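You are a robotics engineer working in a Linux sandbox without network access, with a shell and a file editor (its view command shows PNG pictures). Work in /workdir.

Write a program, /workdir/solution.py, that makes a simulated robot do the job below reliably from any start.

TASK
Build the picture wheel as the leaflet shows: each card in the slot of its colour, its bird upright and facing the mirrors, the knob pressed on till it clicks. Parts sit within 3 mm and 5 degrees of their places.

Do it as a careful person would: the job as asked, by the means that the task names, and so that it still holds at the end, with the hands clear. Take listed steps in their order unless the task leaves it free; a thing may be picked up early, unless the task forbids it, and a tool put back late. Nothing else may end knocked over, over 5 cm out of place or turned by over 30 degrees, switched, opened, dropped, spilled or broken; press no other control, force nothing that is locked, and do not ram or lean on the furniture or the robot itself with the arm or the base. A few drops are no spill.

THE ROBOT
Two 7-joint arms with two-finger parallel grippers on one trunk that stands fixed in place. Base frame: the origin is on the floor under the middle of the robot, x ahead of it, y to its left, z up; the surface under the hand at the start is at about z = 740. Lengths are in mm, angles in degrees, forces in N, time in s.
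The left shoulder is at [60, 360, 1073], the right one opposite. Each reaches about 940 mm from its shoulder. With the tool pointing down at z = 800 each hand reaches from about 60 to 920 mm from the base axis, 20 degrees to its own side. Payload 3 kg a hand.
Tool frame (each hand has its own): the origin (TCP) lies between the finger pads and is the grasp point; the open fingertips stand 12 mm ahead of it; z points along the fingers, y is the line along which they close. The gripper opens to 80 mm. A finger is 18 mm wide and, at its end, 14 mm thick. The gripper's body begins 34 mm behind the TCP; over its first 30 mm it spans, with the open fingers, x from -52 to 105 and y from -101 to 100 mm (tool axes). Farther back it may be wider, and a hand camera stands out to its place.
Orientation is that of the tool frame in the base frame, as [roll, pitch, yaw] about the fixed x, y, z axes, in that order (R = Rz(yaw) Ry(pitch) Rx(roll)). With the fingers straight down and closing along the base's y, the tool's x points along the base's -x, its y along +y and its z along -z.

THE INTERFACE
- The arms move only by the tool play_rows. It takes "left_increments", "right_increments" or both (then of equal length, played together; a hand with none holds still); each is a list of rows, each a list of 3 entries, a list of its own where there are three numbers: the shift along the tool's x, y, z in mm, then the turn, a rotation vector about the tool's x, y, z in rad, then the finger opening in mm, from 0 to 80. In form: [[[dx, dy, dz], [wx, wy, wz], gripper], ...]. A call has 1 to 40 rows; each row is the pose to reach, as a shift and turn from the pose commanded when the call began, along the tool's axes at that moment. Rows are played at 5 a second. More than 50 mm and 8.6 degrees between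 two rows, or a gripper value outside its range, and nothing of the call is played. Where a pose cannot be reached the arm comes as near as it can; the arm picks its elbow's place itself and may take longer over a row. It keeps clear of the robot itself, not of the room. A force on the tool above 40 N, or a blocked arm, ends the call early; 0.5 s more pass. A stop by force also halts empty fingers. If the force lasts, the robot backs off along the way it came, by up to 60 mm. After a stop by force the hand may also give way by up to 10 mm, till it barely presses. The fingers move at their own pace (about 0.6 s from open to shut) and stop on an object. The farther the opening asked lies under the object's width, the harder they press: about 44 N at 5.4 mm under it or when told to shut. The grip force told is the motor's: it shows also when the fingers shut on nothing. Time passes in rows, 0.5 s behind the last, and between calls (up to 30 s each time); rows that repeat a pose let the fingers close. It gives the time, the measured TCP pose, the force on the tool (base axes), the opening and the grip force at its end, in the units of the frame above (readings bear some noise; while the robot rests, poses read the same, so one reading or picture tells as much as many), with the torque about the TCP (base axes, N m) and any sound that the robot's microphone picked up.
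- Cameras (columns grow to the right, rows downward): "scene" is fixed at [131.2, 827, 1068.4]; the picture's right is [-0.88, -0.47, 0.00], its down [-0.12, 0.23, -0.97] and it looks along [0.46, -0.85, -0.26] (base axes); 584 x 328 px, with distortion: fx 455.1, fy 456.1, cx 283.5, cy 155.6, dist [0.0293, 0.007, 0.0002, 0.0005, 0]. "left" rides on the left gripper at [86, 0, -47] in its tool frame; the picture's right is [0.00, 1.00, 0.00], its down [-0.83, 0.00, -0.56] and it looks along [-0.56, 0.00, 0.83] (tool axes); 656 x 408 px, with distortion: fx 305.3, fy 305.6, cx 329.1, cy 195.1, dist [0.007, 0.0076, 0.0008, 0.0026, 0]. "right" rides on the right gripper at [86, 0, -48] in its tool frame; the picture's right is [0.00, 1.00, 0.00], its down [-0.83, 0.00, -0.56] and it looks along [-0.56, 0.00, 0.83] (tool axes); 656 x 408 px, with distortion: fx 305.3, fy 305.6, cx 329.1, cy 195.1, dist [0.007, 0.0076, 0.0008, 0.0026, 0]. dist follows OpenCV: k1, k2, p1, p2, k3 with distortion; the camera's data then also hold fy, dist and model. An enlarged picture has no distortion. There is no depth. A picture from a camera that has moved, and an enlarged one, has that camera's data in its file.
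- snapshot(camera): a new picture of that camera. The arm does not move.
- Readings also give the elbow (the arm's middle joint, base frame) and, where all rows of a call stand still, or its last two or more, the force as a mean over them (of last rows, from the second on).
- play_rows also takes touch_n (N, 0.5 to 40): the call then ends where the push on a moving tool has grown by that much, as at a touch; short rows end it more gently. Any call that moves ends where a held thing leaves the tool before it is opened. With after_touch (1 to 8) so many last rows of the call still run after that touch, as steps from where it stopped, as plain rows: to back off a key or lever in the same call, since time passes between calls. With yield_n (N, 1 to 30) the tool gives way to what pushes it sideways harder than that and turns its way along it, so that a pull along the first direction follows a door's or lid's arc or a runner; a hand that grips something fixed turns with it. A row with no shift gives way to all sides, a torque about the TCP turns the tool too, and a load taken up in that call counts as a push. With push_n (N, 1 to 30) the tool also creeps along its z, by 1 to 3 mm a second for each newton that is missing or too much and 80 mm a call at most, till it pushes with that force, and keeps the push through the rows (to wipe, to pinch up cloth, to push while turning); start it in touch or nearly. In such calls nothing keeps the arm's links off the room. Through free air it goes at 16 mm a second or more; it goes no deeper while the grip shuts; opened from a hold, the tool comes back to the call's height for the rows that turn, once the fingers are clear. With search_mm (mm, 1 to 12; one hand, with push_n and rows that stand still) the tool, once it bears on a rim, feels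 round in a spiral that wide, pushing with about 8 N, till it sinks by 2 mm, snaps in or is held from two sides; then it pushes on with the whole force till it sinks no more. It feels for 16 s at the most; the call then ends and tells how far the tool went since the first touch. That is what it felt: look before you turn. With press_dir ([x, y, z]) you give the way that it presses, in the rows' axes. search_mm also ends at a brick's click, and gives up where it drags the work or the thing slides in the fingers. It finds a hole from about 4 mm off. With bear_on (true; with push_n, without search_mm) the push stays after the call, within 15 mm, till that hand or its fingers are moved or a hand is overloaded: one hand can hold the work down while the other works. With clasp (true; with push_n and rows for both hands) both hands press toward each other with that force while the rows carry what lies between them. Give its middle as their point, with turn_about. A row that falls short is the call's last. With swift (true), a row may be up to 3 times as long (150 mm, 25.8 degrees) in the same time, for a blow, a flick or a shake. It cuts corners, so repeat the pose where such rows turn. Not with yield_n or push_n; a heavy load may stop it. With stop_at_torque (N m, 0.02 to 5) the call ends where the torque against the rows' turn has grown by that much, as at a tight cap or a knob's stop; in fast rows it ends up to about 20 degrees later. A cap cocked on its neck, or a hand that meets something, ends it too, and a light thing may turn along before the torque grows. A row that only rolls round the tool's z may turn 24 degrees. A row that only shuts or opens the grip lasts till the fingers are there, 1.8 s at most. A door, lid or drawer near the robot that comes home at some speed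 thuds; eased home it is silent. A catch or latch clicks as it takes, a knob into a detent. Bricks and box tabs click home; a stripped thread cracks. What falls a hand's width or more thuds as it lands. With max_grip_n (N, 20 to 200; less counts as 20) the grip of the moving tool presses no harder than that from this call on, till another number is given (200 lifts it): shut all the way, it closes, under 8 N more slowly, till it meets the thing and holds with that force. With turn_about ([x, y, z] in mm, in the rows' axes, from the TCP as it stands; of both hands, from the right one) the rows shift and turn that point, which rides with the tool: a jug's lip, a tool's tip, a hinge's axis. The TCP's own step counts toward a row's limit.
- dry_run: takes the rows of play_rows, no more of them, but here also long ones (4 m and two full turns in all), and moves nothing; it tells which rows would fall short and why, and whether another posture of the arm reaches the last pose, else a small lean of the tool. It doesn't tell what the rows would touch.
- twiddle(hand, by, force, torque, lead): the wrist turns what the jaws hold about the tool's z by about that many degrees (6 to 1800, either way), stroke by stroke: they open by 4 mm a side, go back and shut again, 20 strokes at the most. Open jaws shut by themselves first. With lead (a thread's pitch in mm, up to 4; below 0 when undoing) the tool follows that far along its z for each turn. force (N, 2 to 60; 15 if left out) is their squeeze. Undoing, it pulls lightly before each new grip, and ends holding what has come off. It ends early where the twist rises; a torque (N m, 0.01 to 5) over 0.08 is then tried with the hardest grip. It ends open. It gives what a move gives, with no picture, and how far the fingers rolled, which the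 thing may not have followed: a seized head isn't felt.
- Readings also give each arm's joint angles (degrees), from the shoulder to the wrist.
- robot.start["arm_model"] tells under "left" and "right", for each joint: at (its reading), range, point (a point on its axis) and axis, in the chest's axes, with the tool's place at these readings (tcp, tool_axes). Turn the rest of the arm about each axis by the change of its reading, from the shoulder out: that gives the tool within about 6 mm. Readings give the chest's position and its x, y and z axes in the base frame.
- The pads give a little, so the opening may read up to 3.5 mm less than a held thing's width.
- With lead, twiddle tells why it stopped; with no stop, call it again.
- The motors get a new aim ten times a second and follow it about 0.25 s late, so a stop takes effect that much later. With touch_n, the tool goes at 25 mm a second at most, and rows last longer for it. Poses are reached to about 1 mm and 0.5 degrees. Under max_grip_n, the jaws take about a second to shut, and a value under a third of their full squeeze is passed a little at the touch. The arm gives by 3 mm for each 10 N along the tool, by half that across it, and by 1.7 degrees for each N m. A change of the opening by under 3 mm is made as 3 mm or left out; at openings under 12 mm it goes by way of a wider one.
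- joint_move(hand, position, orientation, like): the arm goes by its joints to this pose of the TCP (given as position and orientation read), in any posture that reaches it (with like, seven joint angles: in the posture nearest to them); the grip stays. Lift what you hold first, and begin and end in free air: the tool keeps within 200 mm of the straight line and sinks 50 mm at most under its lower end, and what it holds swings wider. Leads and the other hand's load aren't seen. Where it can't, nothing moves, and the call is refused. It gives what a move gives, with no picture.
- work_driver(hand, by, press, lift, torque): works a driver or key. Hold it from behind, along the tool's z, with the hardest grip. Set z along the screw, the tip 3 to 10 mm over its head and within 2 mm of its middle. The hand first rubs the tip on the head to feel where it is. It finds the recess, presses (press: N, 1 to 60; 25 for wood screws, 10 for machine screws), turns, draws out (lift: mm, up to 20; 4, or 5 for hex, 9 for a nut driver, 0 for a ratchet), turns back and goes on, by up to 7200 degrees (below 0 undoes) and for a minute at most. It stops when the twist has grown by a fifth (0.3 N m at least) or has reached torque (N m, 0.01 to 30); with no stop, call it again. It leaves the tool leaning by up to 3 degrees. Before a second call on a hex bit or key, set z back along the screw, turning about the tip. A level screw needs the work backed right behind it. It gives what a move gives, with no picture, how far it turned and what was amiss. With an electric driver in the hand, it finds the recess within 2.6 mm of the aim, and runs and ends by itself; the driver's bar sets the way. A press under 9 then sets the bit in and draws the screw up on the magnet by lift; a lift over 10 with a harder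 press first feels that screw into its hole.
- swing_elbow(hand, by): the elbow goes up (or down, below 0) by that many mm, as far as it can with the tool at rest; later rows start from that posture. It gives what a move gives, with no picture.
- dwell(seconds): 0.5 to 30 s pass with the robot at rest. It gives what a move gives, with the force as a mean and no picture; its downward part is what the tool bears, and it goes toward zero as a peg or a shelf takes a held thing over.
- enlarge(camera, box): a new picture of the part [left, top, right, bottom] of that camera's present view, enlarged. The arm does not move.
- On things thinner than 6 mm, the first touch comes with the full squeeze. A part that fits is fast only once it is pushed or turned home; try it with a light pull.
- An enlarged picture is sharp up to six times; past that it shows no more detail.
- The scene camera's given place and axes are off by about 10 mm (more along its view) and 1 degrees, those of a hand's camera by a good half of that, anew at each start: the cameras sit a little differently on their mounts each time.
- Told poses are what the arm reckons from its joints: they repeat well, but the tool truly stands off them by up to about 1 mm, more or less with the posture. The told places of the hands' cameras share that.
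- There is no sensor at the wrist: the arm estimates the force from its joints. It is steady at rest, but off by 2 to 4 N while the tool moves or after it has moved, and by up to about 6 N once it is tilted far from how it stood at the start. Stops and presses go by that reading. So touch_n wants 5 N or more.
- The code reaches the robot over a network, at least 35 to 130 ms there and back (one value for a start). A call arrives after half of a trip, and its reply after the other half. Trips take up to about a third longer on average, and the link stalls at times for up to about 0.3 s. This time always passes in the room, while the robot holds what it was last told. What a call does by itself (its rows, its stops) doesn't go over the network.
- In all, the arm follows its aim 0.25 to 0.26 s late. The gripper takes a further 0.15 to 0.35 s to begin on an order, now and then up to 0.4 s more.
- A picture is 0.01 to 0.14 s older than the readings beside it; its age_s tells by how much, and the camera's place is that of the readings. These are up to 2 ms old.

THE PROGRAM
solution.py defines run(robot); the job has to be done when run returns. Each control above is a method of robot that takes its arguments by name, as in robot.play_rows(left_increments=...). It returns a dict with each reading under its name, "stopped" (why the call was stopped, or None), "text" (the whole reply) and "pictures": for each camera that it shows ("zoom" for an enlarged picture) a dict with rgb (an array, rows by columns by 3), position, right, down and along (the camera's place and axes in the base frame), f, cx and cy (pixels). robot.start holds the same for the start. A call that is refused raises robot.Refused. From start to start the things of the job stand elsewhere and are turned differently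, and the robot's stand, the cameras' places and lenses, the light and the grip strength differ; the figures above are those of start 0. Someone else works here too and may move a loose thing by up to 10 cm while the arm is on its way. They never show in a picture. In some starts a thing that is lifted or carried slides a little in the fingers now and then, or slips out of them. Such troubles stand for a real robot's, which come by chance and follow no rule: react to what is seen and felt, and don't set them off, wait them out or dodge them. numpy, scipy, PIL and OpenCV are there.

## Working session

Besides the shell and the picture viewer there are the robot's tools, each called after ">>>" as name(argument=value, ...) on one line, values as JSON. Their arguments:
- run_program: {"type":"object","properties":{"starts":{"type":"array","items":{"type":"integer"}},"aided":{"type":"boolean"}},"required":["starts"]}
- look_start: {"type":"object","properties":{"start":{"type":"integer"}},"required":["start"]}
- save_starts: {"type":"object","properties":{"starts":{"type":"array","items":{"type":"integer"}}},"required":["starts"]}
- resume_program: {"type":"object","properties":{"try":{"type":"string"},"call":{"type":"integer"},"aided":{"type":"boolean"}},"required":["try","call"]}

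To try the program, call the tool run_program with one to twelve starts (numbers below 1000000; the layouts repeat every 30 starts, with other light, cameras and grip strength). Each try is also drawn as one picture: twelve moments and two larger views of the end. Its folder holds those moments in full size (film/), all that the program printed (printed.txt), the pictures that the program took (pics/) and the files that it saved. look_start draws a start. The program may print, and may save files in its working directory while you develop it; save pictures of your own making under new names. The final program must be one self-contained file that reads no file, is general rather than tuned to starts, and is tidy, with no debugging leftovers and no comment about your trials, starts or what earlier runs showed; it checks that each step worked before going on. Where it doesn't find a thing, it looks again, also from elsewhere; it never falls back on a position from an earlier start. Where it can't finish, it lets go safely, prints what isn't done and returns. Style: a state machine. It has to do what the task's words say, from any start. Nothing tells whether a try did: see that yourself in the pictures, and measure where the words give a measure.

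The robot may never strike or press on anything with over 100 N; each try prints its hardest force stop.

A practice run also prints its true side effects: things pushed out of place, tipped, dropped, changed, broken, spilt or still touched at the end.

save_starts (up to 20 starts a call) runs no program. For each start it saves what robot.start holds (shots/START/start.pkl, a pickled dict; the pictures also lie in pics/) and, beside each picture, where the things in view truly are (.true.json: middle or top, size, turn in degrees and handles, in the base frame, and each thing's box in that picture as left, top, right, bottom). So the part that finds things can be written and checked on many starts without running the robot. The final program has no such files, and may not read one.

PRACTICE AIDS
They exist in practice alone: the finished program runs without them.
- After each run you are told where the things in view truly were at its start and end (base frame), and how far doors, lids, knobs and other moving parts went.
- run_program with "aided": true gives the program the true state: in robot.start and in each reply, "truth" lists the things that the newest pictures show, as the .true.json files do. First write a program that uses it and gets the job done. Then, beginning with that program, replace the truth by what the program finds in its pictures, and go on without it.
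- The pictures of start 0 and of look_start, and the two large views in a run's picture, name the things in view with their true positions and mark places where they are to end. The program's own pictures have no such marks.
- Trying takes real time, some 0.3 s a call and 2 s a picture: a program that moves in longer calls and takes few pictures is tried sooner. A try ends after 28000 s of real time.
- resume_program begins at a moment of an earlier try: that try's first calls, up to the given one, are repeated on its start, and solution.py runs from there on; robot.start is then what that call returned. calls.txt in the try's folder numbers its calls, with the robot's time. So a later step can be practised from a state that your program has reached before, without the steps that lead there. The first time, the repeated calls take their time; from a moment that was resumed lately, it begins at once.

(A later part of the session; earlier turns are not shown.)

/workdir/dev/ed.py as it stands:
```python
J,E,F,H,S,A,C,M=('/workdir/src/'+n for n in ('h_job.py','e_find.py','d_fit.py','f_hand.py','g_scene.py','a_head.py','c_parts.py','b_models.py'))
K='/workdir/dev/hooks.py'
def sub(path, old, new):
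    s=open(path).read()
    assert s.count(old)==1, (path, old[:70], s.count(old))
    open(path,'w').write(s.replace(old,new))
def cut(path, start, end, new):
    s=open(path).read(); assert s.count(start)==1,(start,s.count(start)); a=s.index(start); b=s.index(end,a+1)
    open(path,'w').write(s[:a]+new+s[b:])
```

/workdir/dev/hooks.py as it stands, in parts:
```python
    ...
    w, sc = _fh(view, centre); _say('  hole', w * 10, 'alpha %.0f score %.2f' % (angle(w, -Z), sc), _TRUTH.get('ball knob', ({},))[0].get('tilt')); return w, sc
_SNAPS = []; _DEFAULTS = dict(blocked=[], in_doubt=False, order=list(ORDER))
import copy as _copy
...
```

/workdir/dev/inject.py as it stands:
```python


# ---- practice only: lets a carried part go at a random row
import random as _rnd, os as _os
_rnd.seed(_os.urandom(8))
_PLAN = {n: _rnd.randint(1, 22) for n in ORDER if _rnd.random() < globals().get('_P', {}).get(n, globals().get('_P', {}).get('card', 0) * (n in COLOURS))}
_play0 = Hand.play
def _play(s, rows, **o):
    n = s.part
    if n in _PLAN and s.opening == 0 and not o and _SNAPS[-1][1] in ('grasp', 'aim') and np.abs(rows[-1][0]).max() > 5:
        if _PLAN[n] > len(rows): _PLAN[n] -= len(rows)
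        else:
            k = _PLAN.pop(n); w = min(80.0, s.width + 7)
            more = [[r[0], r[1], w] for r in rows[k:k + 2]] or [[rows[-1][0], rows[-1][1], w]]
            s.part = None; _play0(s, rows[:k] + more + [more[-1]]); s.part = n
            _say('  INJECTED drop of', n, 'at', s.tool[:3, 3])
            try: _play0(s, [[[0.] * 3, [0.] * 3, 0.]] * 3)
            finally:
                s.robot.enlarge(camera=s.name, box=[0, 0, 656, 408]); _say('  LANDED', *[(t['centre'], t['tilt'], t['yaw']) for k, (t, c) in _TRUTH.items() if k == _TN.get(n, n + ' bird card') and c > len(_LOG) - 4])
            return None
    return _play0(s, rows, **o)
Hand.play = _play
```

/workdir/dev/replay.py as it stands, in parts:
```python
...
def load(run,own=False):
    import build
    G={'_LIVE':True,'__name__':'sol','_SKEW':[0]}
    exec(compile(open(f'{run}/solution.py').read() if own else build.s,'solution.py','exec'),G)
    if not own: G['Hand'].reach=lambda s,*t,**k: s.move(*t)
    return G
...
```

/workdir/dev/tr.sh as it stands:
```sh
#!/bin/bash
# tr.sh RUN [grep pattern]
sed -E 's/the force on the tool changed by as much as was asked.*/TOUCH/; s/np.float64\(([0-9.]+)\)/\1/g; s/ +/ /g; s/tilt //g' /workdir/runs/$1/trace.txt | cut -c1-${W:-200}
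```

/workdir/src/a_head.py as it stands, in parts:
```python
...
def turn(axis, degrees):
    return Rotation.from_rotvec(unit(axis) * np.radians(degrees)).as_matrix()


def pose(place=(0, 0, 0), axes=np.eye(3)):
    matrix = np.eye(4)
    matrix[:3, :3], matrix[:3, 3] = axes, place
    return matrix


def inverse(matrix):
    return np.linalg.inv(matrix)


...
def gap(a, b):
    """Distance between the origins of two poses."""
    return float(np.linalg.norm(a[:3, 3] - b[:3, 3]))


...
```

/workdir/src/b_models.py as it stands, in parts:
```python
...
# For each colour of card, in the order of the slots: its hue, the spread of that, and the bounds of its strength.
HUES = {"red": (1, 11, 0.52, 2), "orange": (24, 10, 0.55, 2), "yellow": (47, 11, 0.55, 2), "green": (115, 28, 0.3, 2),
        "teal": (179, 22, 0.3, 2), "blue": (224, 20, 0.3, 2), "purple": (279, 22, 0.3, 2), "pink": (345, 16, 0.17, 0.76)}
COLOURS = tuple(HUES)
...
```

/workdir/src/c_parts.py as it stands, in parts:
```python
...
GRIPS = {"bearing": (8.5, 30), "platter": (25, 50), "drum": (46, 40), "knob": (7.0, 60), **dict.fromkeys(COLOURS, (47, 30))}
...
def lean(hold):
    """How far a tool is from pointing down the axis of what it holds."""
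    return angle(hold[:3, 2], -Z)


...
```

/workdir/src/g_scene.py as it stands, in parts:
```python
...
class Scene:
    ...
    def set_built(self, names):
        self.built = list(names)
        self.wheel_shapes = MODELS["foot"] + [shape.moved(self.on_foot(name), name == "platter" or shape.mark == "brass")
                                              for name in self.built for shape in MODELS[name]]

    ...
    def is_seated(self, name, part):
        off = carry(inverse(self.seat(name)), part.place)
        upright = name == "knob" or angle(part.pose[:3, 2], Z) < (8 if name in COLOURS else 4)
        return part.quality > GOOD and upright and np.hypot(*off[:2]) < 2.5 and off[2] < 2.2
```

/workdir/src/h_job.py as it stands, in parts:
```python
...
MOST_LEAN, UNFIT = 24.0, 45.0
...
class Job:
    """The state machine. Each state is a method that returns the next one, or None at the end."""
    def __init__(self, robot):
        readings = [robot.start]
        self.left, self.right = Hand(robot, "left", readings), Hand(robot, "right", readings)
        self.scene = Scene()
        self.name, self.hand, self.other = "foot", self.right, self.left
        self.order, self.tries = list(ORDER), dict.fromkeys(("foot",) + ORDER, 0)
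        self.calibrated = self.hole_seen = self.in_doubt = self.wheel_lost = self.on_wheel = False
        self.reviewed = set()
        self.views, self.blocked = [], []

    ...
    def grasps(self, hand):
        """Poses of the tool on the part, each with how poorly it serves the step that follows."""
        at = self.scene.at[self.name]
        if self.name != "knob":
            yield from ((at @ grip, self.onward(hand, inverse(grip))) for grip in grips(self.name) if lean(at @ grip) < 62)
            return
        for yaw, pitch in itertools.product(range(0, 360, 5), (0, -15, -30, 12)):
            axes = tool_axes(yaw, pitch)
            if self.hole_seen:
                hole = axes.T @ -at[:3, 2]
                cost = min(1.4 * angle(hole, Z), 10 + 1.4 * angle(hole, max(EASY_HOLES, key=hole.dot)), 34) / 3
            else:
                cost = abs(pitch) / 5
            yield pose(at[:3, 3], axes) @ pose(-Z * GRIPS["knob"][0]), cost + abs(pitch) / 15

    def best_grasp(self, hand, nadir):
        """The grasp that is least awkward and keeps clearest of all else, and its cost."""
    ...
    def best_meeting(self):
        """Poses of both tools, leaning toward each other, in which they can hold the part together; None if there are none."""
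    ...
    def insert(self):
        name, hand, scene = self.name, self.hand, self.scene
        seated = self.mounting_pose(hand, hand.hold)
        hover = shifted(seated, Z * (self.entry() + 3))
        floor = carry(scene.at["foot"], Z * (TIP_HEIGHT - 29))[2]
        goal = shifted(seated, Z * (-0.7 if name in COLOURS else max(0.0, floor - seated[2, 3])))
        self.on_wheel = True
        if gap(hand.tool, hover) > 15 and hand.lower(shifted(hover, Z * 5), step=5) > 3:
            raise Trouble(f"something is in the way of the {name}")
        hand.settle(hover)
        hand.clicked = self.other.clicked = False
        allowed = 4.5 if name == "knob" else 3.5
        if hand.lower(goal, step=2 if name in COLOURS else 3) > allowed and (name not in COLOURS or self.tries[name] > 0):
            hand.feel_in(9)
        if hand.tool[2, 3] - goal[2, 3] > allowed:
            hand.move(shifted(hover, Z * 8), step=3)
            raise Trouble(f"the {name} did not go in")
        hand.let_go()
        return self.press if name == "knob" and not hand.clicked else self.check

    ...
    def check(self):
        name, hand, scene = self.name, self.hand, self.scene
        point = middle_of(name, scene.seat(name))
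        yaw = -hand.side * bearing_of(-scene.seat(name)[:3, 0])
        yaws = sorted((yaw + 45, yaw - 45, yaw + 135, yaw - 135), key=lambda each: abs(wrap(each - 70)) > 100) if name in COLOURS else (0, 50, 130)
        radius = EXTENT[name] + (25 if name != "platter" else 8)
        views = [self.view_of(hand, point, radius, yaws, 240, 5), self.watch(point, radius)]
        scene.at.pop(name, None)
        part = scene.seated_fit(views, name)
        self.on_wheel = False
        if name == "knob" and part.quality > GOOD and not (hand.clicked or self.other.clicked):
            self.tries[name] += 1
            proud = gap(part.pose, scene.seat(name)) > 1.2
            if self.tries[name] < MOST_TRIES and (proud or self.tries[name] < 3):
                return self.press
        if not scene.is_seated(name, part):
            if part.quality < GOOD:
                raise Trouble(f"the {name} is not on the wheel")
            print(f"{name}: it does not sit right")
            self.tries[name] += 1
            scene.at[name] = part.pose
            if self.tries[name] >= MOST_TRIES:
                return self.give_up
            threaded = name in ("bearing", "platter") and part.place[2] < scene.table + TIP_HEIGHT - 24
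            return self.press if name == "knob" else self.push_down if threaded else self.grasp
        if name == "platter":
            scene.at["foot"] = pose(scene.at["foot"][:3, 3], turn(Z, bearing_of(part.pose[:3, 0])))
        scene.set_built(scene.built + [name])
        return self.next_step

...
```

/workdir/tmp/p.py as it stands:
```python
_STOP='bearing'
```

```bash
cd /workdir && python - <<'EOF'
import sys; sys.path.insert(0,'dev')
from ed import *
sub(M,'"pink": (345, 16, 0.17, 0.76)','"pink": (336, 22, 0.17, 0.76)')
sub(M,'"orange": (24, 10, 0.55, 2)','"orange": (23, 10, 0.55, 2)')
sub(J,'''            if not scene.is_seated(name, part):
                print(f"{name}: it is no longer in its place")
''','''            if not scene.is_seated(name, part) and name not in self.rechecked:
                print(f"{name}: it needs a closer look")
                self.rechecked.add(name)
''')
sub(J,'self.reviewed = set()','self.reviewed, self.rechecked = set(), set()')
sub(J,'''        self.on_wheel = True
        if gap(hand.tool, hover)''','''        self.on_wheel = True
        self.rechecked.clear()
        if gap(hand.tool, hover)''')
sub(K,'_DEFAULTS = dict(blocked=[],','_DEFAULTS = dict(rechecked=set(), blocked=[],')
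EOF
python dev/build.py; python dev/replay.py runs/032_start74 357 | grep pink; python dev/replay.py runs/032_start86 $(python -c "
import pickle;print([x[0]+1 for x in pickle.load(open('runs/032_start86/snaps.pkl','rb')) if x[1]=='review'][0])") | grep pink; W=150 dev/tr.sh 032_start62 | sed -n 6,42p
```

```text
1946 lines
[review pink] #356 t=0
  at seat pink q 0.71 off [ 0.5 -0.2  0.1] lean 0.1 yaw -0.6 ERR [-0.1  0.5  1.1] tilt 0/0 dyaw -0.4
[review pink] #318 t=0
  at seat pink q 0.59 off [ 0.3 -0.  -0.4] lean 0.2 yaw -0.0 ERR [-0.7  1.7 -1.3] tilt 0/0 dyaw -0.4
 elbow left [40.5, -14.0, -32.5, 154.8, -12.6, 38.1, -71.0] -> [16.6, -12.6, -7.4, 155.5, -3.2, 36.8, -77.7]
 calibrated left [ 82.2 3.2 -52.9] [453.9 73.5 740.3] ERR [-0.1 0.5 0.8] 0/0 q 0.93
[locate bearing] #37 t=66
 measure bearing True [451. 318.6 752.9] ERR [-0. 0.6 -0.1] 0/0 q 0.95
[grasp bearing] #42 t=78
 grasp at left [451. 318.5 761.4] yaw -100 lean 0 cost 0
 lower left -0.1 F [-0.4, 2.3, 2.1]
 took left 26.8 [0.0, 2.3, 1.8] [9.2, 19.9, -1.9, 154.2, 4.7, 6.3, -97.2]
[aim bearing] #50 t=92
 load moved 1.1 hold [ 0.7 -0.6 7.8] lean 0.4 REL [-0.4 -0.7 0.4] q [1.0, 0.89]
[insert bearing] #54 t=101
 lower left 0.4 F [-2.0, 2.3, 0.2]
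[check bearing] #59 t=109
 at seat bearing q 0.96 off [-0.2 0.2 7.8] lean 1.4 yaw 1.9 ERR [0.1 0.6 0. ] 1/2 
[push_down bearing] #62 t=111
 elbow right [49.5, -12.2, -25.2, 146.8, -7.3, 44.7, -60.2] -> [26.3, -11.2, -1.7, 146.9, -0.2, 44.4, -65.4]
 lower left 0.6 F [-1.7, 0.2, 2.9]
 #69 left [455.1, 64.7, 801.3] F [-1.7, -0.6, 3.0] w 14.6 stopped in row 10 (left hand): TOUCH
 #70 left [455.6, 64.6, 801.1] F [-2.0, -1.5, 3.2] w 14.6 stopped in row 5 (left hand): TOUCH
 lower left 9.1 F [-2.0, -1.5, 3.2]
[check bearing] #71 t=134
 at seat bearing q 0.97 off [0. 0.1 6.5] lean 6.2 yaw 2.3 ERR [ 0.3 0.7 -0.3] 6/6 
[push_down bearing] #75 t=144
 lower left -0.4 F [1.7, 0.7, 1.0]
 lower left 4.3 F [1.7, -1.0, 14.7]
[check bearing] #81 t=156
 at seat bearing q 0.92 off [-0.4 0.2 2.4] lean 5.8 yaw -2.5 ERR [-0.2 0.7 0.7] 6/6 
[push_down bearing] #84 t=159
 elbow right [48.4, -12.2, -24.1, 146.6, -7.5, 44.8, -59.9] -> [28.6, -11.3, -4.1, 146.8, -1.5, 44.5, -64.4]
 lower left -0.2 F [-2.7, -0.4, 2.9]
 lower left 2.7 F [-2.7, 1.1, 7.2]
[check bearing] #93 t=180
 at seat bearing q 0.90 off [-0.8 0.3 -0.2] lean 0.2 yaw 0.4 ERR [0.6 1. 0. ] 0/0 
[locate platter] #97 t=191
 measure platter True [615.4 326.6 747.9] ERR [ 0.4 0.6 -0.1] 0/0 dyaw 0.2 q 0.92
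[grasp platter] #101 t=197
 grasp at left [615.4 326.6 772.9] yaw -47 lean 0 cost 0
```

```bash
cd /workdir && for d in runs/*_start*; do f=$d/trace.txt; [ -f $f ] || continue; l=$(grep -m1 "at seat bearing" $f | sed -E 's/ +/ /g' | cut -c1-70); [ -n "$l" ] && s=${d##*start} && echo "$((s%30)) ${d#runs/} $l"; done | sort -n | awk '{ if ($0 ~ /off/) print }' | sed -E 's/at seat bearing//' | python -c "
import sys,re,collections
D=collections.OrderedDict()
for l in sys.stdin:
    m=re.search(r'off \[([^\]]*)\]',l); z=float(m.group(1).split()[2]); w=l.split()
    D.setdefault(w[0],[]).append('%s:%.0f'%(w[1][:3],z))
for k,v in D.items(): print(k,*v)
"
```

```text
0 010:-0 012:-0 015:-0 030:-0
1 024:0 025:-0
2 010:-0 012:-1 030:7 031:6 032:8
3 015:-0 032:-0
4 012:1 015:1 032:-0
5 024:-0
6 024:0
7 024:-0
8 015:0 032:-0
9 025:-0 032:0
10 024:-0 025:-0
11 024:-0
12 024:-0
13 025:0 032:-0
14 015:-0 024:-0 025:-0 032:-1
15 025:-0
16 025:-0
17 025:0
18 010:-0 012:-0 032:-0
19 015:49 024:-0 032:-0
20 025:-0 032:-0
21 025:-0
22 030:1
23 030:-0
24 030:-1
25 030:0
26 015:-0 024:-1 025:6 028:6 029:6 032:-0
27 015:-0 024:-0 025:0 032:-0
28 030:-0
29 030:0
```

```bash
cd /workdir && W=170 dev/tr.sh 032_start68 | sed -n '/\[locate knob/,$p' | grep -v "at seat" | head -70; grep -h "left the tool" runs/0[12]*/trace.txt runs/03*/trace.txt | wc -l; grep -H -B0 "TROUBLE the .* slipped" runs/0[12]*/trace.txt runs/032*/trace.txt | cut -c1-90
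```

```text
[locate knob] #358 t=549
 measure knob True [ 464.6 -206.7 753.5] ERR [-1.4 -0.7 2.5] 0/180 q 0.95
 hole [-0.1 0.4 10. ] alpha 178 score 0.90 180
[grasp knob] #362 t=561
 grasp at right [ 464.6 -206.7 760.5] yaw 25 lean 0 cost 5
 lower left -0.3 F [-2.2, -0.5, -1.4]
 took right 22.2 [-2.1, -0.6, -1.4] [29.6, 23.2, -6.2, 147.0, 12.7, 9.9, -13.7]
[inspect_knob knob] #371 t=574
[hand_over knob] #371 t=574
 meeting: giver yaw 15 lean 90, taker yaw -105 lean 90 alpha 178 -> 2
 #372 right [473.0, -118.5, 935.7] F [-2.1, -2.9, -1.1] w 0.0 heard: thud | stopped in row 10 (right hand): the held thing left the tool; the commanded pose is now the me
 TROUBLE the knob slipped out of the fingers #372 q [0.89]
[recover knob] #372 t=577
[locate knob] #374 t=579
 measure knob False [ 473. -118.5 748.7] q 0.00
 measure knob True [ 461.5 -145. 753.5] ERR [-1.5 -1. 1.5] 0/78 q 0.92
 hole [ 4.8 -1.8 8.6] alpha 149 score -0.02 78
 hole [-1.4 -9.9 -0.8] alpha 85 score 0.11 78
[grasp knob] #384 t=594
 grasp at right [ 461.5 -145. 760.5] yaw 30 lean 0 cost 0
 lower left -0.4 F [-2.0, -0.1, 0.2]
 took right 22.2 [-2.0, -0.1, 0.2] [27.7, 24.8, 0.3, 142.9, -1.0, 12.2, -1.0]
[inspect_knob knob] #392 t=607
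 #393 right [505.8, -99.6, 909.8] F [-1.6, -0.6, 0.0] w 0.0 heard: thud | stopped in row 8 (right hand): the held thing left the tool; the commanded pose is now the measu
 TROUBLE the knob slipped out of the fingers #393 q [0.92]
[recover knob] #393 t=609
[locate knob] #395 t=612
 measure knob False [505.8 -99.6 748.7] q 0.00
 measure knob True [485. -73.9 753.4] ERR [-2. 0.1 2.4] 0/117 q 0.91
 hole [-5.8 6.4 5.1] alpha 121 score 0.33 117
 hole [-1.2 -9.9 -0.2] alpha 89 score 0.02 117
 hole [-1.6 -1. 9.8] alpha 169 score 0.03 117
 hole [ 0.9 -9.2 -3.8] alpha 68 score 0.08 117
 hole [-5.6 6.8 4.7] alpha 118 score 0.27 117
 elbow right [-7.1, -16.8, 44.7, 154.7, 18.8, 38.9, -8.3] -> [28.1, -12.4, 7.3, 155.2, 2.9, 37.2, 3.0]
 hole [-5.9 6.3 5.1] alpha 121 score 0.94 117
[grasp knob] #415 t=648
 grasp at right [484.8 -73.8 760.1] yaw -45 lean 0 cost 5
 lower left 0.5 F [-2.1, 0.9, -0.7]
 took right 22.0 [-1.7, 1.0, -0.5] [44.6, 30.0, -8.9, 131.9, 13.6, 19.1, 69.1]
[inspect_knob knob] #424 t=667
[hand_over knob] #424 t=667
 meeting: giver yaw -261 lean 61, taker yaw -9 lean 61 alpha 121 -> 2
 load moved 1.9 hold [-1.2 0.2 8.5] lean 120.6 REL [ 1. -0.7 1.5] q [0.95]
 elbow left [49.4, 17.5, -47.8, 117.7, 16.9, 51.5, -97.3] -> [-2.2, 12.1, 6.1, 118.1, -1.4, 49.9, -84.8]
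 lower left 0.2 F [-1.4, 0.3, -0.3]
 took left 22.2 [-1.7, 0.2, 1.1] [11.5, 0.8, 20.9, 139.6, 100.8, 42.2, -61.5]
[inspect_knob knob] #439 t=695
 #442 right [460.2, -116.9, 1055.7] F [-1.9, -2.7, 1.3] w 35.0 right hand out of reach, approached as far as the arm can: row 3 (row 3: joint 5, 6 at its end (1 is at the
 elbow right [-63.5, 36.0, 86.1, 122.1, -163.5, -32.7, 83.1] -> [28.3, -12.4, 2.7, 134.6, 0.8, 57.9, -68.3]
 load moved 1.0 hold [0.6 0.3 6.2] lean 1.5 REL [-0.2 0.1 0.5] q [0.94]
 hole [ 0.4 -9.2 -4. ] alpha 67 score 0.99 65
[aim knob] #445 t=709
 load moved 1.5 hold [-0.4 0.5 7.3] lean 3.1 REL [-0.5 -0.3 -1. ] q [0.93, 0.89]
[insert knob] #448 t=714
 lower left 1.5 F [1.3, 0.0, 1.1]
[press knob] #452 t=719
 lower left 1.7 F [-0.1, 1.1, 4.1]
 pushed [633.1, 73.0, 885.9] [-2.0, 1.4, 13.9] False
 #461 left [633.3, 72.8, 884.8] F [-5.8, 3.3, 23.1] w 0.0 heard: snap
 pushed [633.3, 72.8, 884.8] [-5.8, 3.3, 23.1] True
[check knob] #462 t=733
[review knob] #465 t=735
 elbow left [31.4, -31.7, -45.9, 145.4, -25.8, 60.3, 3.4] -> [-16.5, -22.0, -0.5, 146.6, -0.4, 55.3, -16.7]
[finish knob] #476 t=756
9
runs/010_start0/trace.txt:  TROUBLE the blue slipped out of the fingers #332 q [np.float64
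--
runs/015_start0/trace.txt:  TROUBLE the knob slipped out of the fingers #640 q [0.97]
--
runs/019_start4/trace.txt:  TROUBLE the knob slipped out of the fingers #41 q [0.91]
--
runs/025_start21/trace.txt:  TROUBLE the drum slipped out of the fingers #103 q [0.84]
--
runs/025_start9/trace.txt:  TROUBLE the drum slipped out of the fingers #122 q [0.93]
--
runs/032_start68/trace.txt:  TROUBLE the knob slipped out of the fingers #372 q [0.89]
--
runs/032_start68/trace.txt:  TROUBLE the knob slipped out of the fingers #393 q [0.92]
--
runs/032_start69/trace.txt:  TROUBLE the blue slipped out of the fingers #316 q [0.31]
--
runs/032_start74/trace.txt:  TROUBLE the yellow slipped out of the fingers #168 q [0.92]
```

```bash
cd /workdir && python - <<'EOF'
import pickle,numpy as np
for run,lo,hi in (('032_start68',366,374),('032_start68',388,395),('032_start68',420,432),('019_start4',30,43),('015_start0',630,642)):
    L=pickle.load(open(f'runs/{run}/rec.pkl','rb')); print(run)
    for i in range(lo,hi):
        m,kw,r=L[i]
        if isinstance(r,dict):
            t=[x for x in r.get('truth') or [] if x['name']=='ball knob']
            print(' ',i,m,'L' if 'left_increments' in kw else 'R',len(kw.get('right_increments',kw.get('left_increments',[]))),r.get('right_position'),r.get('right_grip_width'),r.get('right_gripper_force'),r.get('left_grip_width'),t[0]['centre'] if t else '')
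EOF
```

```text
032_start68
  366 enlarge R 0 None None None None [466.0, -206.0, 751.0]
  367 play_rows R 1 [466.4, -205.0, 786.0] 38.2 0.0 43.0 [466.0, -206.0, 751.0]
  368 play_rows R 1 [465.7, -205.8, 785.6] 38.2 0.1 43.0 [466.0, -206.0, 751.0]
  369 play_rows R 9 [466.0, -205.9, 760.4] 38.2 0.1 43.0 [466.0, -206.0, 751.0]
  370 play_rows R 2 [466.0, -206.0, 760.4] 22.2 24.9 43.0 [466.0, -206.0, 751.0]
  371 play_rows R 4 [466.3, -206.2, 785.6] 22.2 25.2 43.0 [466.0, -206.0, 776.0]
  372 play_rows R 18 [473.0, -118.5, 935.7] 0.0 19.0 43.0 [462.0, -116.0, 753.0]
  373 play_rows R 2 [473.0, -118.9, 935.6] 13.0 0.0 43.0 [463.0, -144.0, 752.0]
032_start68
  388 enlarge R 0 None None None None [463.0, -144.0, 752.0]
  389 play_rows R 1 [462.4, -143.5, 785.7] 38.0 0.0 43.0 [463.0, -144.0, 752.0]
  390 play_rows R 9 [463.6, -144.3, 760.4] 38.0 0.1 43.0 [463.0, -144.0, 752.0]
  391 play_rows R 2 [463.6, -144.3, 760.4] 22.2 25.2 43.0 [463.0, -144.0, 752.0]
  392 play_rows R 4 [463.2, -144.3, 785.2] 22.2 25.1 43.0 [463.0, -144.0, 776.0]
  393 play_rows R 20 [505.8, -99.6, 909.8] 0.0 19.5 43.0 [486.0, -75.0, 752.0]
  394 play_rows R 2 [505.9, -99.6, 909.7] 13.0 0.0 43.0 [487.0, -74.0, 751.0]
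032_start68
  420 play_rows R 1 [486.4, -74.8, 786.3] 38.0 0.1 43.0 [487.0, -74.0, 751.0]
  421 play_rows R 1 [485.9, -74.7, 785.2] 38.0 0.1 43.0 [487.0, -74.0, 751.0]
  422 play_rows R 9 [486.8, -74.1, 761.0] 38.0 0.2 43.0 [487.0, -74.0, 751.0]
  423 play_rows R 2 [486.9, -74.0, 761.1] 22.0 25.4 43.0 [487.0, -73.0, 751.0]
  424 play_rows R 4 [486.4, -74.5, 785.5] 22.0 24.9 43.0 [487.0, -74.0, 776.0]
  425 play_rows R 30 [477.9, -5.3, 994.0] 22.0 25.1 43.0 [479.0, 3.0, 988.0]
  426 enlarge R 0 None None None None [479.0, 4.0, 988.0]
  427 play_rows L 6 [477.9, -5.2, 994.0] 22.0 24.9 38.0 [479.0, 3.0, 988.0]
  428 joint_move R 0 [477.9, -5.4, 994.0] 22.0 25.5 38.0 [479.0, 3.0, 988.0]
  429 play_rows L 20 [477.7, -5.5, 994.0] 22.0 24.7 38.0 [479.0, 3.0, 988.0]
  430 enlarge R 0 None None None None [479.0, 3.0, 988.0]
  431 play_rows L 4 [477.7, -5.4, 994.1] 22.0 24.8 38.0 [479.0, 3.0, 988.0]
019_start4
  30 enlarge R 0 None None None None [373.0, -47.0, 955.0]
  31 play_rows R 16 [375.0, -391.5, 769.5] 22.0 31.1 42.8 [376.0, -390.0, 767.0]
  32 play_rows R 7 [375.1, -391.8, 753.8] 22.0 30.6 42.8 [376.0, -390.0, 752.0]
  33 play_rows R 2 [375.1, -391.8, 753.8] 22.0 20.0 42.8 [376.0, -390.0, 752.0]
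  34 play_rows R 5 [375.3, -391.8, 753.8] 22.0 19.9 42.8 [376.0, -390.0, 752.0]
  35 play_rows R 15 [372.7, -401.5, 752.6] 22.3 20.3 42.8 [373.0, -399.0, 752.0]
  36 play_rows R 10 [372.0, -408.4, 752.6] 22.3 19.9 42.8 [373.0, -406.0, 752.0]
  37 play_rows R 7 [370.9, -410.0, 752.5] 22.3 20.6 42.8 [372.0, -408.0, 752.0]
  38 play_rows R 6 [370.1, -413.7, 752.5] 22.3 20.2 42.8 [371.0, -412.0, 752.0]
  39 play_rows R 4 [370.4, -414.1, 764.0] 22.3 20.2 42.8 [371.0, -412.0, 763.0]
  40 play_rows R 2 [370.5, -414.1, 764.0] 22.0 30.9 42.8 [371.0, -412.0, 763.0]
  41 play_rows R 17 [396.4, -129.2, 934.5] 0.0 24.1 42.8 [432.0, -136.0, 760.0]
  42 play_rows R 2 [396.2, -129.3, 934.6] 13.0 0.1 42.8 [417.0, -130.0, 759.0]
015_start0
  630 play_rows R 1 [552.1, -369.6, 783.7] 38.0 0.0 42.8 [551.0, -372.0, 751.0]
  631 play_rows R 7 [551.3, -370.0, 758.1] 38.0 0.0 42.8 [551.0, -372.0, 751.0]
  632 play_rows R 2 [551.0, -369.8, 758.2] 22.2 44.0 42.8 [551.0, -371.0, 752.0]
  633 play_rows R 4 [550.5, -369.4, 783.0] 22.5 43.9 42.8 [550.0, -371.0, 776.0]
  634 play_rows R 20 [528.9, 18.8, 954.7] 22.0 43.7 42.8 [529.0, 24.0, 950.0]
  635 enlarge R 0 None None None None [529.0, 24.0, 950.0]
  636 enlarge R 0 None None None None [529.0, 24.0, 950.0]
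  637 play_rows R 12 [530.8, 18.1, 955.3] 22.0 44.1 42.8 [531.0, 16.0, 947.0]
  638 enlarge R 0 None None None None [531.0, 16.0, 947.0]
  639 enlarge R 0 None None None None [531.0, 16.0, 947.0]
  640 play_rows R 16 [461.7, -106.4, 1046.4] 0.0 33.7 42.8 [270.0, -96.0, 462.0]
  641 play_rows R 2 [461.4, -106.9, 1046.1] 13.0 0.0 42.8 [232.0, -212.0, 12.0]
```

```bash
cd /workdir; for d in runs/02[45]* runs/03[02]*; do [ -f $d/trace.txt ] && sed -n '/\[locate knob/,$p' $d/trace.txt | grep -E "measure knob True|load moved" | sed -E 's/ +/ /g; s/.*ERR (\[[^]]*\]).*/E\1/; s/.*hold (\[[^]]*\]).*/h\1/' | tr '\n' ' ' | sed "s|^|${d#runs/} |"; echo; done | grep .
```

```text
1-# Notes (picture wheel)
2:Leaflet: 1 foot, 2 bearing on spindle, 3 platter, 4 drum (octagon socket on hub), 5 cards red/orange/yellow/green, 6 teal/blue/purple/pink (birds inward), 7 knob.
3-Slots seen from above, clockwise: red, orange, yellow, green, teal, blue, purple, pink.
4:Sizes: foot 120x119 (z740..859), bearing 28x10, platter 170x28, drum 68 flats x62, card 40x3x52, knob 24x23 (any tilt!), boards top z=748.
5-Drum may lean on board edge (<=12 deg), bearing may lean on peg (start 18). shots/N has 30 layouts w/ truth.
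6-dev/mont.py out cols scale files -> montage
7-Seated: bearing z770..780, platter 780..808, drum 786..848 (aided run 006_start0, call 53 = drum on). Releasing bearing 29mm under tip: no side effect.
--
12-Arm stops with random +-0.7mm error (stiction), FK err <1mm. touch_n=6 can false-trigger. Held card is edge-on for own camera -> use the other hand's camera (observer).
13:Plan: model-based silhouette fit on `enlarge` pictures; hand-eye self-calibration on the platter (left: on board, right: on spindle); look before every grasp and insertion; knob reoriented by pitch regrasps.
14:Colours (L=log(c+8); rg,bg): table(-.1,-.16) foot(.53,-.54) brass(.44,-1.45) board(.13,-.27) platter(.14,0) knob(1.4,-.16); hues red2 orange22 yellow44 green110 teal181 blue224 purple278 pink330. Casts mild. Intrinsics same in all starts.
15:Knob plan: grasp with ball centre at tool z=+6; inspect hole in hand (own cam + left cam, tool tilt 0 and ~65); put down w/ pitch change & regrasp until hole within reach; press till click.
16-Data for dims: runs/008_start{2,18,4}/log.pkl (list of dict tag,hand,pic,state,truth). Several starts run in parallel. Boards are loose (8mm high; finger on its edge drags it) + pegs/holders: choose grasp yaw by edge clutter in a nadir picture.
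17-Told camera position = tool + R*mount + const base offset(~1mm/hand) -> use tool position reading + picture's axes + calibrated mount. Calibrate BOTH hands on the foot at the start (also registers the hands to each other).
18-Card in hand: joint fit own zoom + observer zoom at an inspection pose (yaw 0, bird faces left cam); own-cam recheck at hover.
--
024_start11 E[0.3 0.3 2.4] h[ 0.5 -0.1 6.1] h[ 0.4 -0.1 6.4] 
024_start12 E[ 1.1 -0.3 0.6] E[ 1.3 -0.1 0.5] E[1.1 0. 0.4] h[ 0.1 -0. 6. ] h[ 0. -0. 6.2] 
024_start19 E[-0.2 0.5 0.4] h[-0.5 0.1 7.1] h[0.1 0.2 6.8] 
024_start26 E[0.1 0.2 0.7] h[-1.6 0.3 7.9] 
024_start5 E[-0.1 -0.6 0.2] h[-1.3 -0.2 6.8] h[-1.5 -0.2 7.2] 
024_start6 E[0.5 0.9 0.7] h[ 0.1 -0.2 5.8] h[ 0.2 -0.2 5.9] 
024_start7 E[-0.4 0.3 1.1] h[-0.3 0.4 7.4] h[-0.2 0.3 7.4] 
025_start1 E[0.7 1.1 0.1] h[0.8 0.6 5.2] h[0.8 0.8 5.2] 
025_start10 E[-0.5 -0.1 0.6] h[-0.8 0.1 8.1] h[-0.6 0.1 8.1] 
025_start14 E[-0.4 1.2 0.9] h[-1.4 -0.1 7.9] h[-0.9 -0.1 7.6] 
025_start15 E[0.3 0.8 0.2] h[-0.4 0.3 6.9] h[-0.3 0.4 7. ] 
025_start16 E[0.4 0.4 0. ] h[1.2 0.4 6.5] h[0.9 0.4 6.7] h[-0.8 0.1 7.8] h[-0.7 0.5 8.3] h[-1.4 0.4 8.7] h[-1.7 0.2 8.5] h[-0.2 0.6 7.1] h[-0.4 0.4 7.1] 
025_start17 E[0.1 0. 1.4] h[ 0.8 -0.1 5.7] h[ 0.6 -0.1 5.9] 
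025_start20 E[0.6 0.4 0.2] h[ 0.7 -0. 6.2] h[ 0.6 -0.1 6.2] 
025_start21 E[ 0.5 -0. 1.6] h[-0.1 0.2 7.6] h[-0.1 0.3 7.7] 
025_start27 E[-0.2 0.5 0.5] h[-0.9 0.1 7.2] h[0.5 0.1 6.6] h[-0.7 0.1 7.3] 
030_start22 E[0. 0.1 0.5] h[0.8 0.1 6.8] h[0.8 0.1 7. ] 
030_start24 E[-1. 0.5 0.9] h[0.7 0.2 6.2] h[0.9 0.2 6.2] 
030_start28 E[0.1 0.6 0.9] h[0.3 0.3 7.4] h[-1. 0.3 8.1] h[-1.4 0. 7.9] h[-0.7 -0. 7.6] h[-0.8 0.3 7.3] 
030_start29 E[-1.1 0.1 -0.8] h[-0. 0.2 6.6] h[0.1 0.1 6.7] 
032_start62 E[0. 0.7 1. ] h[ 0.1 -0. 6.6] h[ 0.1 -0.1 6.8] 
032_start63 E[0.1 0.9 2. ] h[-0.4 -0. 7.3] h[0.1 0.1 5.9] h[-1. 0. 7.] 
032_start64 E[-0.2 -0.4 0.8] h[-0.8 0.3 6.7] h[-1.2 0.2 8.4] h[-1. -0.1 8.6] 
032_start68 E[-1.4 -0.7 2.5] E[-1.5 -1. 1.5] E[-2. 0.1 2.4] h[-1.2 0.2 8.5] h[0.6 0.3 6.2] h[-0.4 0.5 7.3] 
032_start69 E[-1.4 -0.4 -1. ] h[0.3 0.1 6.7] h[ 0.8 -0. 6.4] 
032_start73 E[0.1 0.6 0.6] h[-0.3 -0.2 7.2] h[-0. -0.2 7.1] 
032_start78 E[ 0.7 0.2 -0.8] h[ 0.5 -0. 6. ] h[0.6 0. 6.1] 
032_start79 E[-0.3 1. 0.4] h[0.8 0.2 6.7] h[0.9 0.1 6.9] 
032_start80 E[-0.2 -0.1 0.6] h[ 1. -0.1 6.5] h[ 0.7 -0.1 6.8] 
032_start86 E[1. 0.9 0.1] h[-0.5 0. 7.8] h[0.9 0.6 7.1] h[-0.1 0.1 8.1] 
032_start87 E[-0. 0. 2.] h[-0.5 -0.1 7.3] h[0.3 0.3 7.6] h[-0.2 -0.1 8.1] 
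```

```bash
cd /workdir && cat tmp/t_meet.py; (time timeout 280 python tmp/t_meet.py) 2>&1 | tail -40 | cut -c1-200
```

```text
import sys,pickle,time,copy; sys.path.insert(0,'/workdir/dev')
import build
G={'__name__':'x','_LIVE':True}; exec(build.s,G); globals().update({k:v for k,v in G.items() if not k.startswith('__')})
class R: start=pickle.load(open('shots/0/start.pkl','rb')); clock=0
j=Job(R); j.scene.at['foot']=pose((560,20,740)); j.scene.set_built(['bearing','platter'])
def chain(name,grip,hand):
    j.name=name; j.hand=hand; j.other=j.partner(hand); hold=inverse(grip)
    for k in range(4):
        j.hand.hold=hold; j.hand.part=name; j.other.part=None
        j.hand.readings[0]=dict(j.hand.readings[0]); j.hand.readings[0][j.hand.name+'_grip_width']=span(name,hold)[0]
        c=j.onward(j.hand,hold); print('   ',j.hand.name,'lean %.0f'%lean(hold),'tcp in part',inverse(hold)[:3,3],'onward %.0f'%c,'span %.1f'%span(name,hold)[0])
        if c<UNFIT: return
        t=time.time()
        if j.best_meeting() is None: print("    down 0 0 0 0 0"); return
        try: tool,g=j.best_meeting()
        except Trouble as e: print('   ',e); return
        print('    %.1fs'%(time.time()-t))
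        hold=inverse(g)@hold; j.hand,j.other=j.other,j.hand
gs=list(grips('red'))
for i,g in enumerate(gs):
    print('card grip',i); chain('red',g,j.right)
for end in (pose(),pose(Z*50,turn(X,180))):
    for g in (pose(Z*46,tool_axes(0,0)),pose(Z*13,tool_axes(0,90))@pose(-Z*8)):
        print('drum'); chain('drum',end@g,j.right)
card grip 56
    right lean 90 tcp in part [ 9.8  0.  26. ] onward 90 span 51.9
    down 0 0 0 0 0
card grip 57
    right lean 90 tcp in part [11.1  3.9 26. ] onward 90 span 51.9
    down 0 0 0 0 0
card grip 58
    right lean 90 tcp in part [11.6 -2.1 26. ] onward 90 span 51.9
    down 0 0 0 0 0
card grip 59
    right lean 90 tcp in part [11.5  2.7 26. ] onward 90 span 51.9
    down 0 0 0 0 0
drum
    right lean 0 tcp in part [-0.  0. 46.] onward 0 span 66.6
drum
    right lean 90 tcp in part [-8.  0. 13.] onward 59 span 66.6
  meeting: giver yaw -257 lean 52, taker yaw -103 lean 52 alpha 90 -> 0
  meeting: giver yaw -257 lean 52, taker yaw -103 lean 52 alpha 90 -> 0
    0.1s
    left lean 0 tcp in part [ 0.  0. 46.] onward 0 span 66.6
drum
    right lean 180 tcp in part [-0. -0.  4.] onward 45 span 66.6
  meeting: giver yaw 90 lean 90, taker yaw -90 lean 90 alpha 180 -> 0
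  meeting: giver yaw 90 lean 90, taker yaw -90 lean 90 alpha 180 -> 0
    0.2s
    left lean 0 tcp in part [-0.  0. 46.] onward 0 span 66.6
drum
    right lean 90 tcp in part [-8. -0. 37.] onward 81 span 66.6
  meeting: giver yaw -257 lean 52, taker yaw -103 lean 52 alpha 90 -> 180
  meeting: giver yaw -257 lean 52, taker yaw -103 lean 52 alpha 90 -> 180
    0.3s
    left lean 180 tcp in part [ 0. -0.  4.] onward 45 span 66.6
  meeting: giver yaw -90 lean 90, taker yaw 0 lean 90 alpha 180 -> 0
  meeting: giver yaw -90 lean 90, taker yaw 0 lean 90 alpha 180 -> 0
    0.2s
    right lean 0 tcp in part [-0.  0. 46.] onward 0 span 66.6

real	0m4.404s
user	0m4.483s
sys	0m0.076s
```

```bash
cd /workdir && cat > tmp/t_knob.py <<'EOF'
import sys,pickle,time,copy; sys.path.insert(0,'/workdir/dev')
import build
G={'__name__':'x','_LIVE':False}; exec(build.s,G); globals().update({k:v for k,v in G.items() if not k.startswith('__')})
class R: start=pickle.load(open('shots/0/start.pkl','rb')); clock=0
j=Job(R); j.scene.at['foot']=pose((560,20,740)); j.scene.set_built(['bearing','platter'])
j.name='knob'; j.hole_seen=True
for d in (7,5.5,4.5):
    GRIPS['knob']=(d,60); out=[]
    for tilt in (180,157,137,117,98,78,60,40):
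        j.hand,j.other=j.right,j.left; j.right.part=j.left.part=None
        j.scene.at['knob']=pose((600,-280,752),turn(Z,33)@turn(Y,tilt))
        c,tool=j.best_grasp(j.right,None); hold=inverse(tool)@j.scene.at['knob']; s='%d(p%.0f):%.0f'%(tilt,lean(tool),lean(hold))
        for k in range(4):
            if lean(hold)<MOST_LEAN: break
            j.hand.hold=hold; j.hand.part='knob'; j.other.part=None
            j.hand.readings[0]=dict(j.hand.readings[0]); j.hand.readings[0][j.hand.name+'_grip_width']=22.2
            m=j.best_meeting()
            if m is None: s+='>X'; break
            hold=inverse(m[1])@hold; j.hand,j.other=j.other,j.hand; s+='>%.0f'%lean(hold)
        out.append(s)
    print(d,*out)
EOF
time python tmp/t_knob.py
```

```text
7 180(p0):180>0 157(p12):160>1 137(p0):137>3 117(p0):117>3 98(p12):110>10 78(p0):78>137>3 60(p0):60>152>4 40(p30):10
5.5 180(p0):180>0 157(p12):160>1 137(p0):137>3 117(p0):117>13 98(p12):110>100>20 78(p0):78>137>3 60(p0):60>152>4 40(p30):10
4.5 180(p0):180>0 157(p12):160>1 137(p0):137>3 117(p0):117>13 98(p12):110>100>20 78(p0):78>137>3 60(p0):60>152>4 40(p30):10
real	0m5.879s
user	0m6.019s
sys	0m0.064s
```

```bash
cd /workdir && sed -i 's/for d in (7,5.5,4.5):/for d,d2 in ((6.5,6.5),(6,6),(5.5,7),(5,7)):/; s/^        for k in range(4):/        GRIPS["knob"]=(d2,60)\n        for k in range(4):/; s/^        j.hand,j.other=j.right,j.left; j.right.part/        GRIPS["knob"]=(d,60); j.hand,j.other=j.right,j.left; j.right.part/' tmp/t_knob.py && python tmp/t_knob.py
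```

```text
6.5 180(p0):180>0 157(p12):160>1 137(p0):137>3 117(p0):117>3 98(p12):110>10 78(p0):78>137>3 60(p0):60>152>4 40(p30):10
6 180(p0):180>0 157(p12):160>1 137(p0):137>3 117(p0):117>3 98(p12):110>10 78(p0):78>137>3 60(p0):60>152>4 40(p30):10
5.5 180(p0):180>0 157(p12):160>1 137(p0):137>3 117(p0):117>3 98(p12):110>10 78(p0):78>137>3 60(p0):60>152>4 40(p30):10
5 180(p0):180>0 157(p12):160>1 137(p0):137>3 117(p0):117>3 98(p12):110>10 78(p0):78>137>3 60(p0):60>152>4 40(p30):10
```

```bash
cd /workdir && python - <<'EOF'
import sys; sys.path.insert(0,'dev')
from ed import *
sub(J,'''            yield pose(at[:3, 3], axes) @ pose(-Z * GRIPS["knob"][0]), cost + abs(pitch) / 15''','''            yield pose(at[:3, 3], axes) @ pose(-Z * (GRIPS["knob"][0] - 2 + abs(pitch) / 15)), cost + abs(pitch) / 15''')
EOF
echo "_P=dict(platter=.6,bearing=.6,knob=.6,card=.1); MOST_TRIES=8">tmp/p.py; python dev/build.py tmp/p.py dev/inject.py
```

```text
1969 lines
```

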